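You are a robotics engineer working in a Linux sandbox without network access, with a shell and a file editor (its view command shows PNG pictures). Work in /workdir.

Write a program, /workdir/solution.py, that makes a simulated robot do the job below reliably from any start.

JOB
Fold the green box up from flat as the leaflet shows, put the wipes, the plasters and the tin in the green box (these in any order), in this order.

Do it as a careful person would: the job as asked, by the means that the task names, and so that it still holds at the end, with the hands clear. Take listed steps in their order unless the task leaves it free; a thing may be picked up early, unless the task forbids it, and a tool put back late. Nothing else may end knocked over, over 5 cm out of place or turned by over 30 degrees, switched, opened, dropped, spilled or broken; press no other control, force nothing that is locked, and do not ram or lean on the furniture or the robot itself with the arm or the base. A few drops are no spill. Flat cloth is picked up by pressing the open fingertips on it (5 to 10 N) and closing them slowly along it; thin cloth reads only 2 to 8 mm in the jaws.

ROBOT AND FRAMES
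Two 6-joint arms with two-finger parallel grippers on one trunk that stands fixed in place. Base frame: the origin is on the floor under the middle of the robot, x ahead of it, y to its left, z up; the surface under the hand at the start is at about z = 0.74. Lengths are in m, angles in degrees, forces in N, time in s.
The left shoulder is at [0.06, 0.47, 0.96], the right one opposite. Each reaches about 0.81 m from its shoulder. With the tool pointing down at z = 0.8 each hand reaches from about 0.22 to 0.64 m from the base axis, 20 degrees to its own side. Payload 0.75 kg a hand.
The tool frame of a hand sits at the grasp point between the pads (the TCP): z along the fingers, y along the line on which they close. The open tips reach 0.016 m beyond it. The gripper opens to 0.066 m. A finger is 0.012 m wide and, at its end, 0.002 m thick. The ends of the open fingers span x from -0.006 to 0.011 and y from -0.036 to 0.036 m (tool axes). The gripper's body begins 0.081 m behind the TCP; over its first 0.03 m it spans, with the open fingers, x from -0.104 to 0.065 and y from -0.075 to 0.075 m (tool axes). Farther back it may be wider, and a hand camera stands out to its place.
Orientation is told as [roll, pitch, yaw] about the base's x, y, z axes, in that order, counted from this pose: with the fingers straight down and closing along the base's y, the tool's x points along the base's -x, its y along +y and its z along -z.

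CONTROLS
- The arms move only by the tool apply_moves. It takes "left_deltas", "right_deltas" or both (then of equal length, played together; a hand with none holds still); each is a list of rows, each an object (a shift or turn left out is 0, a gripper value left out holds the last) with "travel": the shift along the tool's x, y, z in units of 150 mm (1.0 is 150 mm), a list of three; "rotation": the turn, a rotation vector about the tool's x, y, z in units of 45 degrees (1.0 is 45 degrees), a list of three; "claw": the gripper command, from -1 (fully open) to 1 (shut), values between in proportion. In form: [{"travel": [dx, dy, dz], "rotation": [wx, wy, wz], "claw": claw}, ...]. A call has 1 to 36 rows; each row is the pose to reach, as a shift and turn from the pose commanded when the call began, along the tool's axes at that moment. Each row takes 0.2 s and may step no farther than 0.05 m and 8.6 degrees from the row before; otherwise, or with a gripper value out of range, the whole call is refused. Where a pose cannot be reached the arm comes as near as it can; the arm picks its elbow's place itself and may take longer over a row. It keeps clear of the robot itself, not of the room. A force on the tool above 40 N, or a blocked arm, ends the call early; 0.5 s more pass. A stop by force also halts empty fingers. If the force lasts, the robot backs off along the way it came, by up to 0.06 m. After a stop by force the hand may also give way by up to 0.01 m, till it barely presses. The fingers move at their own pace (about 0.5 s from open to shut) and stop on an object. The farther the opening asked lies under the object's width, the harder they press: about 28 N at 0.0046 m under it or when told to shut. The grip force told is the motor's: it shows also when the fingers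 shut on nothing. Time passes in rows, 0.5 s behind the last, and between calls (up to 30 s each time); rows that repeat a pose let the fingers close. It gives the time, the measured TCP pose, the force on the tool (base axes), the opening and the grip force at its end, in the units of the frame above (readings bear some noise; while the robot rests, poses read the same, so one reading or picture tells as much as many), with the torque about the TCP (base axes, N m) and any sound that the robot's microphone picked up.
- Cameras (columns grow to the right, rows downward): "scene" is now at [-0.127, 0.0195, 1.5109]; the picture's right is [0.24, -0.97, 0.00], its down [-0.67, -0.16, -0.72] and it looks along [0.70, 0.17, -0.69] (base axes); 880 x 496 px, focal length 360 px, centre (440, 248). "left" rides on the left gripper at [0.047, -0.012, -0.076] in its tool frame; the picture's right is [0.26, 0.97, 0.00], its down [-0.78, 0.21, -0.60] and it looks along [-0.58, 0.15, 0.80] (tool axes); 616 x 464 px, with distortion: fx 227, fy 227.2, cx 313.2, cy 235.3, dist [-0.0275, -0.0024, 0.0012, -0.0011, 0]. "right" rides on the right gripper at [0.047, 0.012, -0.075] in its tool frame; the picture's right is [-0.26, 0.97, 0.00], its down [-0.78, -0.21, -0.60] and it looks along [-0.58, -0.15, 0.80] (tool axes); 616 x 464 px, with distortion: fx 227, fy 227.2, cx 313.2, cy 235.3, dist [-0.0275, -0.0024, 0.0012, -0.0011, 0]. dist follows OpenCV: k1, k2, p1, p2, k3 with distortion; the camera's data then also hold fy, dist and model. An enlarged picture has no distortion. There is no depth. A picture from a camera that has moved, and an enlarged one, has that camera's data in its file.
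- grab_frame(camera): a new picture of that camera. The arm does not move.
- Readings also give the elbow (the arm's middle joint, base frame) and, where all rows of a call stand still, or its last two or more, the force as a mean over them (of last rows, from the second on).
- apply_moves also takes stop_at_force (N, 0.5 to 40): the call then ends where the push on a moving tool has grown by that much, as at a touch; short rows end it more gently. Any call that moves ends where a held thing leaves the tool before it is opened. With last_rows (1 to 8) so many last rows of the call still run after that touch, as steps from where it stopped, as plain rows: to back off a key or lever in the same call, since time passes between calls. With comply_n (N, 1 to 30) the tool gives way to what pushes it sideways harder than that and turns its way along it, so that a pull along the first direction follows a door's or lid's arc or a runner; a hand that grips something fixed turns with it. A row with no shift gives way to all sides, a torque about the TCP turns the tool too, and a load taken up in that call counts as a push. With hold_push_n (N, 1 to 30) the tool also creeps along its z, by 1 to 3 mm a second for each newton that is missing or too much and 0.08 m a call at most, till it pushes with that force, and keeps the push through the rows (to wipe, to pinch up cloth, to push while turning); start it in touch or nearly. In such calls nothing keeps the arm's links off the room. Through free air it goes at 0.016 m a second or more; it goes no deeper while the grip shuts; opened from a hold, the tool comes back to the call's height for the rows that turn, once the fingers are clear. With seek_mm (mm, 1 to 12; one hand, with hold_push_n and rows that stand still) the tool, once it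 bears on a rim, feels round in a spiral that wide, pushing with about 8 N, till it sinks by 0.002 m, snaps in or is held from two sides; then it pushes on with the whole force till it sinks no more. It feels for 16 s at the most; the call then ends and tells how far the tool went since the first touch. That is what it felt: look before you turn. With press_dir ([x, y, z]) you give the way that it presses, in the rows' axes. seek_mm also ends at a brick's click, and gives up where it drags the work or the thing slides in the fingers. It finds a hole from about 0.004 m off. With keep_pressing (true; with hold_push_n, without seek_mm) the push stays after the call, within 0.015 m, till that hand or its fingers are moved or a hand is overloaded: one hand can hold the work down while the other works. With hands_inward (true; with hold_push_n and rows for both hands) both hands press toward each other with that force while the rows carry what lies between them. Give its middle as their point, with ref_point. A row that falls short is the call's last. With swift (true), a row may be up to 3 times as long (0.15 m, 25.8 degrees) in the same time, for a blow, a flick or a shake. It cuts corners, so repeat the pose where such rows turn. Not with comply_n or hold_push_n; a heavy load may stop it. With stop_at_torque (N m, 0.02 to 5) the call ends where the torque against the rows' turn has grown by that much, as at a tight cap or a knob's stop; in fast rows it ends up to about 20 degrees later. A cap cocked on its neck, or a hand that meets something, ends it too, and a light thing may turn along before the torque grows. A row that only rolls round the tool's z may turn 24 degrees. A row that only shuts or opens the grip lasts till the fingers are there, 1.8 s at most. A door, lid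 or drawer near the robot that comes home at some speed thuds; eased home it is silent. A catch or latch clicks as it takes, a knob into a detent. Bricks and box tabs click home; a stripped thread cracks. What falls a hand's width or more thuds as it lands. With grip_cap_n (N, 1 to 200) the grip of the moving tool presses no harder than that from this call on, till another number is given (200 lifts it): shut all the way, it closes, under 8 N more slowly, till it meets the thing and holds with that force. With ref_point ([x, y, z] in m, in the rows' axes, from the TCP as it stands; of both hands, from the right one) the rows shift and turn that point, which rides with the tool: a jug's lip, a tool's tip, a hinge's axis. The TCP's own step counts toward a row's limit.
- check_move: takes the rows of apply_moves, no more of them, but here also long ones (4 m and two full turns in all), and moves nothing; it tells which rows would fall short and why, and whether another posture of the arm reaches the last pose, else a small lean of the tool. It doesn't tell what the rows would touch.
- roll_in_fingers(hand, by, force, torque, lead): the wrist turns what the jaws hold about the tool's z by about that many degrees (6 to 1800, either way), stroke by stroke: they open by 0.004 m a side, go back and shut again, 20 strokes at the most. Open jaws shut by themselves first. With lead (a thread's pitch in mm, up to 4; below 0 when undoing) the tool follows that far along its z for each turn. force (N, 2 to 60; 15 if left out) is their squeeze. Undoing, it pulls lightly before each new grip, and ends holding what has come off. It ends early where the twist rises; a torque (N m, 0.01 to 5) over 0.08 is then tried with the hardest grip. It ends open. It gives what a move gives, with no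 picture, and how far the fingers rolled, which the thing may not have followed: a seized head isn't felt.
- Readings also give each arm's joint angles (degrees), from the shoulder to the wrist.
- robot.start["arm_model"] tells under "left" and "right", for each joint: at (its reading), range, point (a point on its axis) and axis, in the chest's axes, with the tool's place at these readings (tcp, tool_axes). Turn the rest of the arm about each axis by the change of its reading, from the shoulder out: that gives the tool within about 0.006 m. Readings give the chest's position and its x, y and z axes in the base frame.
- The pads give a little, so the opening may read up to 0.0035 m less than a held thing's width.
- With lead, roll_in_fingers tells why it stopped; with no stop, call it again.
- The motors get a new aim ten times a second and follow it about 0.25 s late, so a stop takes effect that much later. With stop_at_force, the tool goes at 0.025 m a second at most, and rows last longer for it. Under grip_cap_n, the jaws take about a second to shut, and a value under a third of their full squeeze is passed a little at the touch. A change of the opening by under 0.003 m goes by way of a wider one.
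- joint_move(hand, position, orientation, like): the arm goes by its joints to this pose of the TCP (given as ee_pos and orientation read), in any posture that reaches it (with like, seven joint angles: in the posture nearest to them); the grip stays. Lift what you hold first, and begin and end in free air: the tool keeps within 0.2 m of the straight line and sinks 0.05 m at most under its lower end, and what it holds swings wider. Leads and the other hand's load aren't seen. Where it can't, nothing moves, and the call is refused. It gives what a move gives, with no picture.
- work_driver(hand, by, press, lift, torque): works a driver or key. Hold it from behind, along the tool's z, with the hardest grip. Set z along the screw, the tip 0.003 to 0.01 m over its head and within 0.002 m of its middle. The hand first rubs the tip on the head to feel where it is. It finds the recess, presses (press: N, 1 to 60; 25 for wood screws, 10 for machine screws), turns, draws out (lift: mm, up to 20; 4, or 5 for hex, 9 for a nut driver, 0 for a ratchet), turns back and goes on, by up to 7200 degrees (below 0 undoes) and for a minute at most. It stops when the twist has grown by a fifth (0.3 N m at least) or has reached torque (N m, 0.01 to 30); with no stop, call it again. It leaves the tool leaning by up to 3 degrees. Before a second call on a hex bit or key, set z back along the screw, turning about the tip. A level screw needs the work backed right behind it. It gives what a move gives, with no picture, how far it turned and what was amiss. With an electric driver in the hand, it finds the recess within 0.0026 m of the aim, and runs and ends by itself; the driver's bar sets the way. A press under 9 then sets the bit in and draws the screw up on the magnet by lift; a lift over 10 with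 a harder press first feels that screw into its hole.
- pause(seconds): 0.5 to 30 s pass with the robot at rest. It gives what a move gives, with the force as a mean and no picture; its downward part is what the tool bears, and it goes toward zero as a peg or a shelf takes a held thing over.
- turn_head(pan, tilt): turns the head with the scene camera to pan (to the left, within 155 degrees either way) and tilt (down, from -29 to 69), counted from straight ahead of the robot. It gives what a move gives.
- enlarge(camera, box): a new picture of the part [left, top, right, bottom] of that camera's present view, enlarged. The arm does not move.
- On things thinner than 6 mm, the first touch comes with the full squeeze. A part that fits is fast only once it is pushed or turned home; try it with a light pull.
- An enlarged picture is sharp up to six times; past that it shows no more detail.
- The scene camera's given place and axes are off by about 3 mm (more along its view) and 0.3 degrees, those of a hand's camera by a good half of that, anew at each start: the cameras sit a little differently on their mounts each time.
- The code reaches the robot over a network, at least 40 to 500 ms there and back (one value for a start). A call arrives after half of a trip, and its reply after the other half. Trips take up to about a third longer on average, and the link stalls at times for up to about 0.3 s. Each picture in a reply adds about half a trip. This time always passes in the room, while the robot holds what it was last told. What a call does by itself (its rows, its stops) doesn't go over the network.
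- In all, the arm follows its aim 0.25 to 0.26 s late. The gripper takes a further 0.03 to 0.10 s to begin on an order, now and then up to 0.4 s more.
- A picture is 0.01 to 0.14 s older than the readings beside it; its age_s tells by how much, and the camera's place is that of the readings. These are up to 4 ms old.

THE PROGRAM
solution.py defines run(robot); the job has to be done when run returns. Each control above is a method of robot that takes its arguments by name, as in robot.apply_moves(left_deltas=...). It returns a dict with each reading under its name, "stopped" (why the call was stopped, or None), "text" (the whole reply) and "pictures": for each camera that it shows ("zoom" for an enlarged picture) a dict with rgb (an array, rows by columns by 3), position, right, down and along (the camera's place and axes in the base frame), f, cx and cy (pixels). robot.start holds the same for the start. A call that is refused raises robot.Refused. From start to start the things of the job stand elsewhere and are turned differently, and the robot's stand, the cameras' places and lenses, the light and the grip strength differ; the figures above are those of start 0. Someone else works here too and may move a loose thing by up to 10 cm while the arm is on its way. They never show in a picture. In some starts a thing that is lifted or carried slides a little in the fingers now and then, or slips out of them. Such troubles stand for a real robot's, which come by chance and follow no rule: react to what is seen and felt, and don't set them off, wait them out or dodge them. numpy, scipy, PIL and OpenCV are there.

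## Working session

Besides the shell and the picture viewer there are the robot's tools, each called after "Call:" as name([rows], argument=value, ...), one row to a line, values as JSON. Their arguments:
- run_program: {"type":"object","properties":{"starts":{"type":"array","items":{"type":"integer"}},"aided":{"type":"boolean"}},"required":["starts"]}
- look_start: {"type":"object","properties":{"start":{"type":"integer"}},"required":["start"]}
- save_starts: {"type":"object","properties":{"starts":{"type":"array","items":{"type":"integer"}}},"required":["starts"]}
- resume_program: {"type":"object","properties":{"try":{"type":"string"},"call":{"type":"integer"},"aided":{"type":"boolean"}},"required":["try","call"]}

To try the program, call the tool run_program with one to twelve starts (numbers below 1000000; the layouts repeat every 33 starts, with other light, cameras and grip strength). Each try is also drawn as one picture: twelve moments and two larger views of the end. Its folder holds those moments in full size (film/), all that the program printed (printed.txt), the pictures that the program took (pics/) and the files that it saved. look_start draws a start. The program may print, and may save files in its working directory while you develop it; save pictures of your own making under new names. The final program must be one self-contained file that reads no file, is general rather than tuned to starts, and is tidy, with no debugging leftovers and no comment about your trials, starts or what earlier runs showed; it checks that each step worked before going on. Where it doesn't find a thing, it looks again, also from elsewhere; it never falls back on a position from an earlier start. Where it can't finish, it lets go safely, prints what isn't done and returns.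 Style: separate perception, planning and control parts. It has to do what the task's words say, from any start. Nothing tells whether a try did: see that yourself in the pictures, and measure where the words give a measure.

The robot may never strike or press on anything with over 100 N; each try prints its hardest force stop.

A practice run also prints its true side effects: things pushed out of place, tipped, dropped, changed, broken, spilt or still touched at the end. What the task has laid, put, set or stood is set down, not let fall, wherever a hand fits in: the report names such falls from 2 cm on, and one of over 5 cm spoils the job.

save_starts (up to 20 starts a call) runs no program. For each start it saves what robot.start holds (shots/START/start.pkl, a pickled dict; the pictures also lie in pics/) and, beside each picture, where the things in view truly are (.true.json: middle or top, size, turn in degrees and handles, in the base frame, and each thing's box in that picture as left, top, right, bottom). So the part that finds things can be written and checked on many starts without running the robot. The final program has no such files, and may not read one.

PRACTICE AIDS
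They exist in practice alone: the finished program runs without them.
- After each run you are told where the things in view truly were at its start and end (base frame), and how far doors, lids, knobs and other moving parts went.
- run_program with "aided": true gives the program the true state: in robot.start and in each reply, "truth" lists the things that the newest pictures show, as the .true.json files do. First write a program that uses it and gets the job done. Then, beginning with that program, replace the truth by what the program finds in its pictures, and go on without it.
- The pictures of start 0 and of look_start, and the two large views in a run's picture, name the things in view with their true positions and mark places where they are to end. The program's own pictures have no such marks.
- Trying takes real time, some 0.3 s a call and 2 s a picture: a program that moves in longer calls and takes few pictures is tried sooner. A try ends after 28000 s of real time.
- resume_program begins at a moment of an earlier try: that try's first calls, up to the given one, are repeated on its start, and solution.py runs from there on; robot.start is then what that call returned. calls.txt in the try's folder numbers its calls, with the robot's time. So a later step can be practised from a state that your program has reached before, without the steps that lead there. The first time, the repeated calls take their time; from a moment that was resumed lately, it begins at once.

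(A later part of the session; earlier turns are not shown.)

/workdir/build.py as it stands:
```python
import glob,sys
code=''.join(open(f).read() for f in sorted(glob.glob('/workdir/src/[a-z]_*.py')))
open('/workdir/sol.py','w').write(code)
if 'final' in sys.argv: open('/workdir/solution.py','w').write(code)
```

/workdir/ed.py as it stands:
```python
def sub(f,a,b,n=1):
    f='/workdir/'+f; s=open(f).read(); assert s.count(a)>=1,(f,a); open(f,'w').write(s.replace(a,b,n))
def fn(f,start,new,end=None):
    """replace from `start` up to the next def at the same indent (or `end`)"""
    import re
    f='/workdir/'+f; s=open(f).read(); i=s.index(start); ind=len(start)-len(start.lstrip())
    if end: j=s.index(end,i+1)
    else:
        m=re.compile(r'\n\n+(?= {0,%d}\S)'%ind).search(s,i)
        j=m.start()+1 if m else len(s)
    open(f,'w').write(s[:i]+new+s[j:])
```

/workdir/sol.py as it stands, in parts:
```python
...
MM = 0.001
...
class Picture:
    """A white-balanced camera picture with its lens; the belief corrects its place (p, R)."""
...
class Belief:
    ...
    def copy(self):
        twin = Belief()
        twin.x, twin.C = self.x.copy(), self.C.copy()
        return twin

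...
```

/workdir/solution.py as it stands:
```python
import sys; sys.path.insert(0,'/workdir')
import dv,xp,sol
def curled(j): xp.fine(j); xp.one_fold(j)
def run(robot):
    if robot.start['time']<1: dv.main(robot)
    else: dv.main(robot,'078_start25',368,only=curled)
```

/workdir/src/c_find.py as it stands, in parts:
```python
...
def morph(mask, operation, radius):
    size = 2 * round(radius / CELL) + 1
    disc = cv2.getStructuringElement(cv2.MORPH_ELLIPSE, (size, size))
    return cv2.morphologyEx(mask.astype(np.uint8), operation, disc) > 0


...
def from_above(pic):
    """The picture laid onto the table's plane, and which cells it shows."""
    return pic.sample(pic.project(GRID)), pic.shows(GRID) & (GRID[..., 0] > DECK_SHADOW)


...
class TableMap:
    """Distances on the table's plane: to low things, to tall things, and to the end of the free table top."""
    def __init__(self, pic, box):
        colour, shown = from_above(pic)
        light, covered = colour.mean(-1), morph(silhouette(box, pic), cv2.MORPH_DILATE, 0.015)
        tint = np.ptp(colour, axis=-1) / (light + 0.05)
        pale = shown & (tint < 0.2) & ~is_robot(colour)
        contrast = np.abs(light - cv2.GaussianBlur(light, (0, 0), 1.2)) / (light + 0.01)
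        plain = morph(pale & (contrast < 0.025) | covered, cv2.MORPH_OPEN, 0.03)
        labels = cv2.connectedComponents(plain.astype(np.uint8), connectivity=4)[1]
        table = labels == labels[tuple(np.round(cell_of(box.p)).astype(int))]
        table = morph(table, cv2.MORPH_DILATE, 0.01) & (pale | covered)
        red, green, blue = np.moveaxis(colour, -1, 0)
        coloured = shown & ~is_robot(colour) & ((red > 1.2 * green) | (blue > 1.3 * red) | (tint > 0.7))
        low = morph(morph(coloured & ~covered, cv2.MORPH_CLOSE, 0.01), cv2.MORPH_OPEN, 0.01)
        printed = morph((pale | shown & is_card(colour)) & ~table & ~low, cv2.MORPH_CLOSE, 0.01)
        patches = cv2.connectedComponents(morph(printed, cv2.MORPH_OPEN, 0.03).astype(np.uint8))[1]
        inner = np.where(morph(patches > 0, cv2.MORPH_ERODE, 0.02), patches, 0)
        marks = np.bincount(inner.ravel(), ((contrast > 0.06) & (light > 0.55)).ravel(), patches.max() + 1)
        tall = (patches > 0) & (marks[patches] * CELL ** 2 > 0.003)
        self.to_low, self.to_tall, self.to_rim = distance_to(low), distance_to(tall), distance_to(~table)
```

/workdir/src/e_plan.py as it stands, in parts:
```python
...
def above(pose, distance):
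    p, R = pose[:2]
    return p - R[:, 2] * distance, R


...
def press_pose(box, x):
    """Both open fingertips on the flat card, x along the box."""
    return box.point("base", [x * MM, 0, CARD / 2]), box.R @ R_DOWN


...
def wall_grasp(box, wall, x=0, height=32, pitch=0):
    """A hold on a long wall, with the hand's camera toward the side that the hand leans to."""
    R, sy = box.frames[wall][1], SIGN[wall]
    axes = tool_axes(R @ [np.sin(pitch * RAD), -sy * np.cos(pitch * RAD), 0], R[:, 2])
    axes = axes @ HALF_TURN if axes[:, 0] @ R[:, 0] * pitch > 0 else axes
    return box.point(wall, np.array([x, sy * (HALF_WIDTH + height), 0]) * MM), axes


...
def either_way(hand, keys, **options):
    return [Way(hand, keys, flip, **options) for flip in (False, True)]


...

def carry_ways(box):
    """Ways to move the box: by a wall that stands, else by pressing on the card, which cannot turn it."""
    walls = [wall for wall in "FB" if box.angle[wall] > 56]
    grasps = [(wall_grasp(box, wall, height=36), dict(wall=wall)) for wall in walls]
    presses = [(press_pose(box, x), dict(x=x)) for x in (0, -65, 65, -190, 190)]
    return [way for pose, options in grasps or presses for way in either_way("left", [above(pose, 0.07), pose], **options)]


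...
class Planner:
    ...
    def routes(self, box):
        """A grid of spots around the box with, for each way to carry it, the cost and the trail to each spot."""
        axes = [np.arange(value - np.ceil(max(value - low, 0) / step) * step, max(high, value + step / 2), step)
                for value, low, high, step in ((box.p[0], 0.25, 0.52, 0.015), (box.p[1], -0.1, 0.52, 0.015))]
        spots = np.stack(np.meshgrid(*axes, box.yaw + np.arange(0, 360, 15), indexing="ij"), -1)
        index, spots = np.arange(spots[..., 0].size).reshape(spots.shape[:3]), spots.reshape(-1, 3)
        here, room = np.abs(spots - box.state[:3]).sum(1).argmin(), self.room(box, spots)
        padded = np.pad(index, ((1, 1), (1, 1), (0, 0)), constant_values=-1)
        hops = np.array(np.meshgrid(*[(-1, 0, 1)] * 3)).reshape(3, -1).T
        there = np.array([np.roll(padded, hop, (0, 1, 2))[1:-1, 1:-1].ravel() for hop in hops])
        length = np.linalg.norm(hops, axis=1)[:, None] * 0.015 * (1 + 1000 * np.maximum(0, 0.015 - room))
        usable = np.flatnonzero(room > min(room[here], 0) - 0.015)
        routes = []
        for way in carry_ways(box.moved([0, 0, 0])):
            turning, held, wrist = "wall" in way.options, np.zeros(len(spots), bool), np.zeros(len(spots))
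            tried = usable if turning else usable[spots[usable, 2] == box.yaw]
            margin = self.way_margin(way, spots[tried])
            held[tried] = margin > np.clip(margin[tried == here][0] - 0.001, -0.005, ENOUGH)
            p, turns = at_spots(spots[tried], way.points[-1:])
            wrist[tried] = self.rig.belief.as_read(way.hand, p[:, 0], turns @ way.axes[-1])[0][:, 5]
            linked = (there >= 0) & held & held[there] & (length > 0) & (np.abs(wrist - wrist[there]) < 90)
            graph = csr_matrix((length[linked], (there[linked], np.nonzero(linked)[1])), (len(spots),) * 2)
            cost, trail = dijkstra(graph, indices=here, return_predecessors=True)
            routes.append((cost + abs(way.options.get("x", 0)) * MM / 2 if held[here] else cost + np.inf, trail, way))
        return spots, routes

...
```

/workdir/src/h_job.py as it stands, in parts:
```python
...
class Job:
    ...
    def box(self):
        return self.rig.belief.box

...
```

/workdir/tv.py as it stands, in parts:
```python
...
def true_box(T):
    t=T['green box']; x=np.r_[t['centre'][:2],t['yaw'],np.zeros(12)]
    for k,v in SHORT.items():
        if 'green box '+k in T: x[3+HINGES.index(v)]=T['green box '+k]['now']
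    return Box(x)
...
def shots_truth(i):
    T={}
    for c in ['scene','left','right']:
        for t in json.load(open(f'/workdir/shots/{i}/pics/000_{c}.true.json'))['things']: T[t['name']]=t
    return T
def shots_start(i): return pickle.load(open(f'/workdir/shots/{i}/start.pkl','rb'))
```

View /workdir/v/a.png

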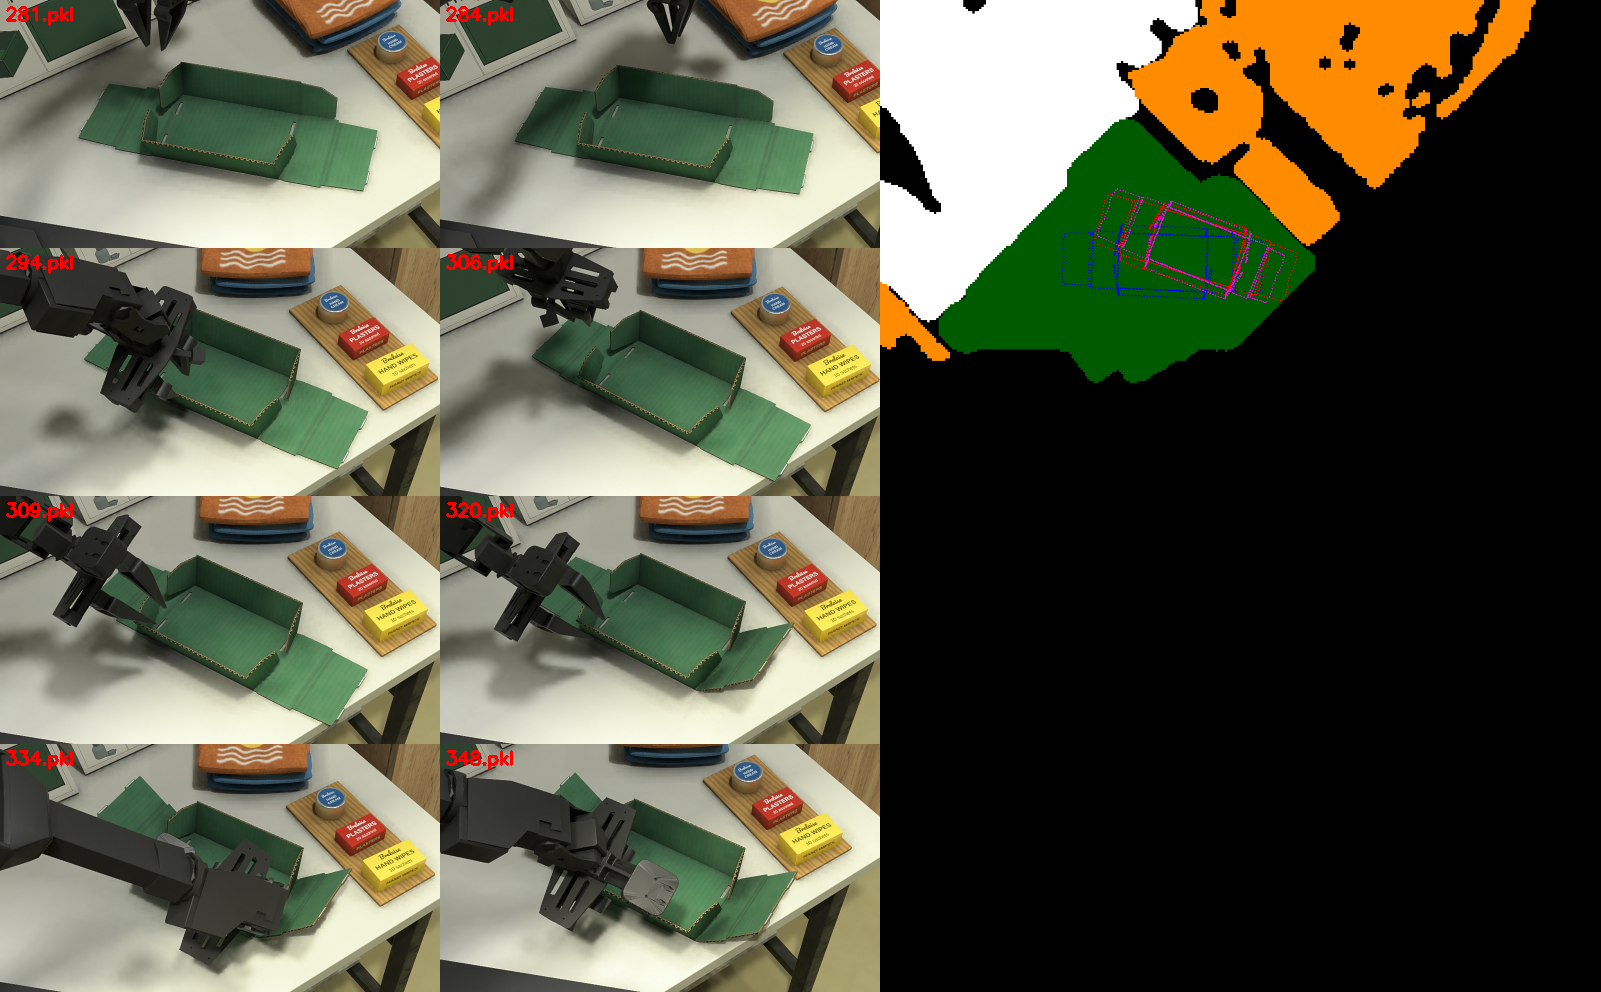

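```bash
cd /workdir; cat > e1.py <<'EOF'
from ed import *
G,H,E,C='src/g_ctl.py','src/h_job.py','src/e_plan.py','src/c_find.py'
sub(C,'''        printed = morph(''','''        low |= morph(low, cv2.MORPH_DILATE, 0.07) & shown & ~table & ~covered & (light < 0.6 * np.median(light[table]))
        printed = morph(''')
fn(E,'def carry_ways(','''def carry_ways(box):
    """Ways to move the box: by a wall that stands, or by pressing on the card, which cannot turn it."""
    grasps = [(wall_grasp(box, wall, height=36), dict(wall=wall)) for wall in "FB" if box.angle[wall] > 56]
    presses = [(press_pose(box, x), dict(x=x)) for x in (0, -65, 65, -190, 190) if len(grasps) < 2]
    return [way for pose, options in grasps + presses for way in either_way("left", [above(pose, 0.07), pose], **options)]
''')
sub(E,'''            routes.append((cost + abs(way.options.get("x", 0)) * MM / 2 if held[here] else cost + np.inf, trail, way))''',
'''            toll = 0 if turning else 0.3 + abs(way.options["x"]) * MM / 2
            routes.append((cost + (toll if held[here] else np.inf), trail, way))''')
EOF
python3 e1.py; python3 build.py; grep -n "def morph" -A6 src/*.py; cat > t8.py <<'EOF'
from tv import *
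import pickle,sys
ims=[]
for i in map(int,sys.argv[1:]):
    st=shots_start(i); pic=Picture(st['pictures']['scene'],'scene'); T=shots_truth(i); box=true_box(T); tm=TableMap(pic,box)
    col=(np.clip(from_above(pic)[0],0,1)*255).astype(np.uint8)[...,::-1].copy()
    for m,c in ((tm.to_rim>0,(0,255,0)),(tm.to_low<=0,(255,0,255)),(tm.to_tall<=0,(255,0,0))):
        m=m.astype(np.uint8); col[(m-cv2.erode(m,np.ones((3,3))))>0]=c
    ims.append(cv2.resize(col[::-1,::-1][:180,:260],None,fx=2,fy=2,interpolation=cv2.INTER_NEAREST))
cv2.imwrite('v/a.png',np.vstack([np.hstack(ims[k:k+3]) for k in range(0,len(ims),3)]))
EOF
python3 t8.py 25 0 7 10 14 20 31 17 6
```

```text
src/c_find.py:12:def morph(mask, operation, radius):
src/c_find.py-13-    size = 2 * round(radius / CELL) + 1
src/c_find.py-14-    disc = cv2.getStructuringElement(cv2.MORPH_ELLIPSE, (size, size))
src/c_find.py-15-    return cv2.morphologyEx(mask.astype(np.uint8), operation, disc) > 0
src/c_find.py-16-
src/c_find.py-17-
src/c_find.py-18-def distance_to(mask):
```

View /workdir/v/a.png

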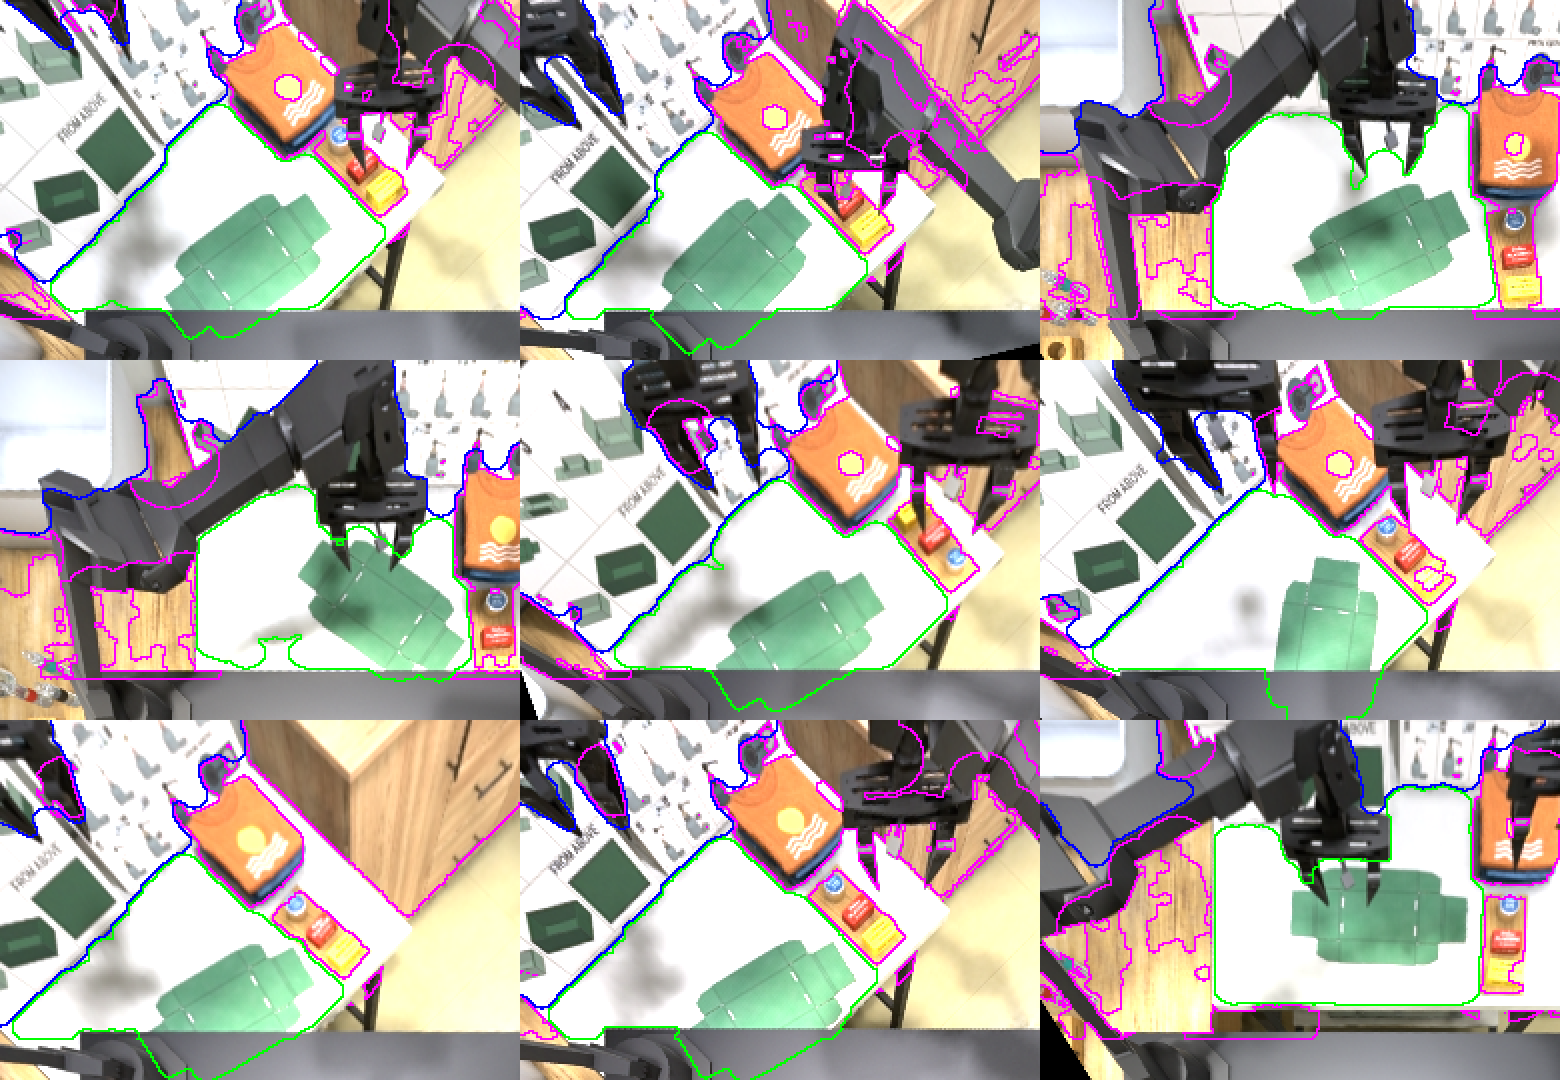

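```bash
cd /workdir; wc -l src/*.py; cat build.py; ls
```

```text
   256 src/a_geo.py
   252 src/b_see.py
   130 src/c_find.py
    69 src/d_goods.py
   517 src/e_plan.py
   532 src/g_ctl.py
   452 src/h_job.py
  2208 total
import glob,sys
code=''.join(open(f).read() for f in sorted(glob.glob('/workdir/src/[a-z]_*.py')))
open('/workdir/sol.py','w').write(code)
if 'final' in sys.argv: open('/workdir/solution.py','w').write(code)
__pycache__
build.py
cm.pkl
ctl.py
deck.pkl
dev.py
dv.py
e1.py
ed.py
err.pkl
ex3.py
ex4.py
ex5.py
ex6.py
g1.py
kin.py
lg.sh
lib.py
lk.py
off.py
old
pics
pr.sh
runs
shots
sol.py
solution.py
src
start0
stub.py
summ.py
t1.py
t2.py
t3.py
t4.py
t5.py
t6.py
t7.py
t8.py
th.py
tile.py
top.py
tv.py
v
vis.py
xp.py
```

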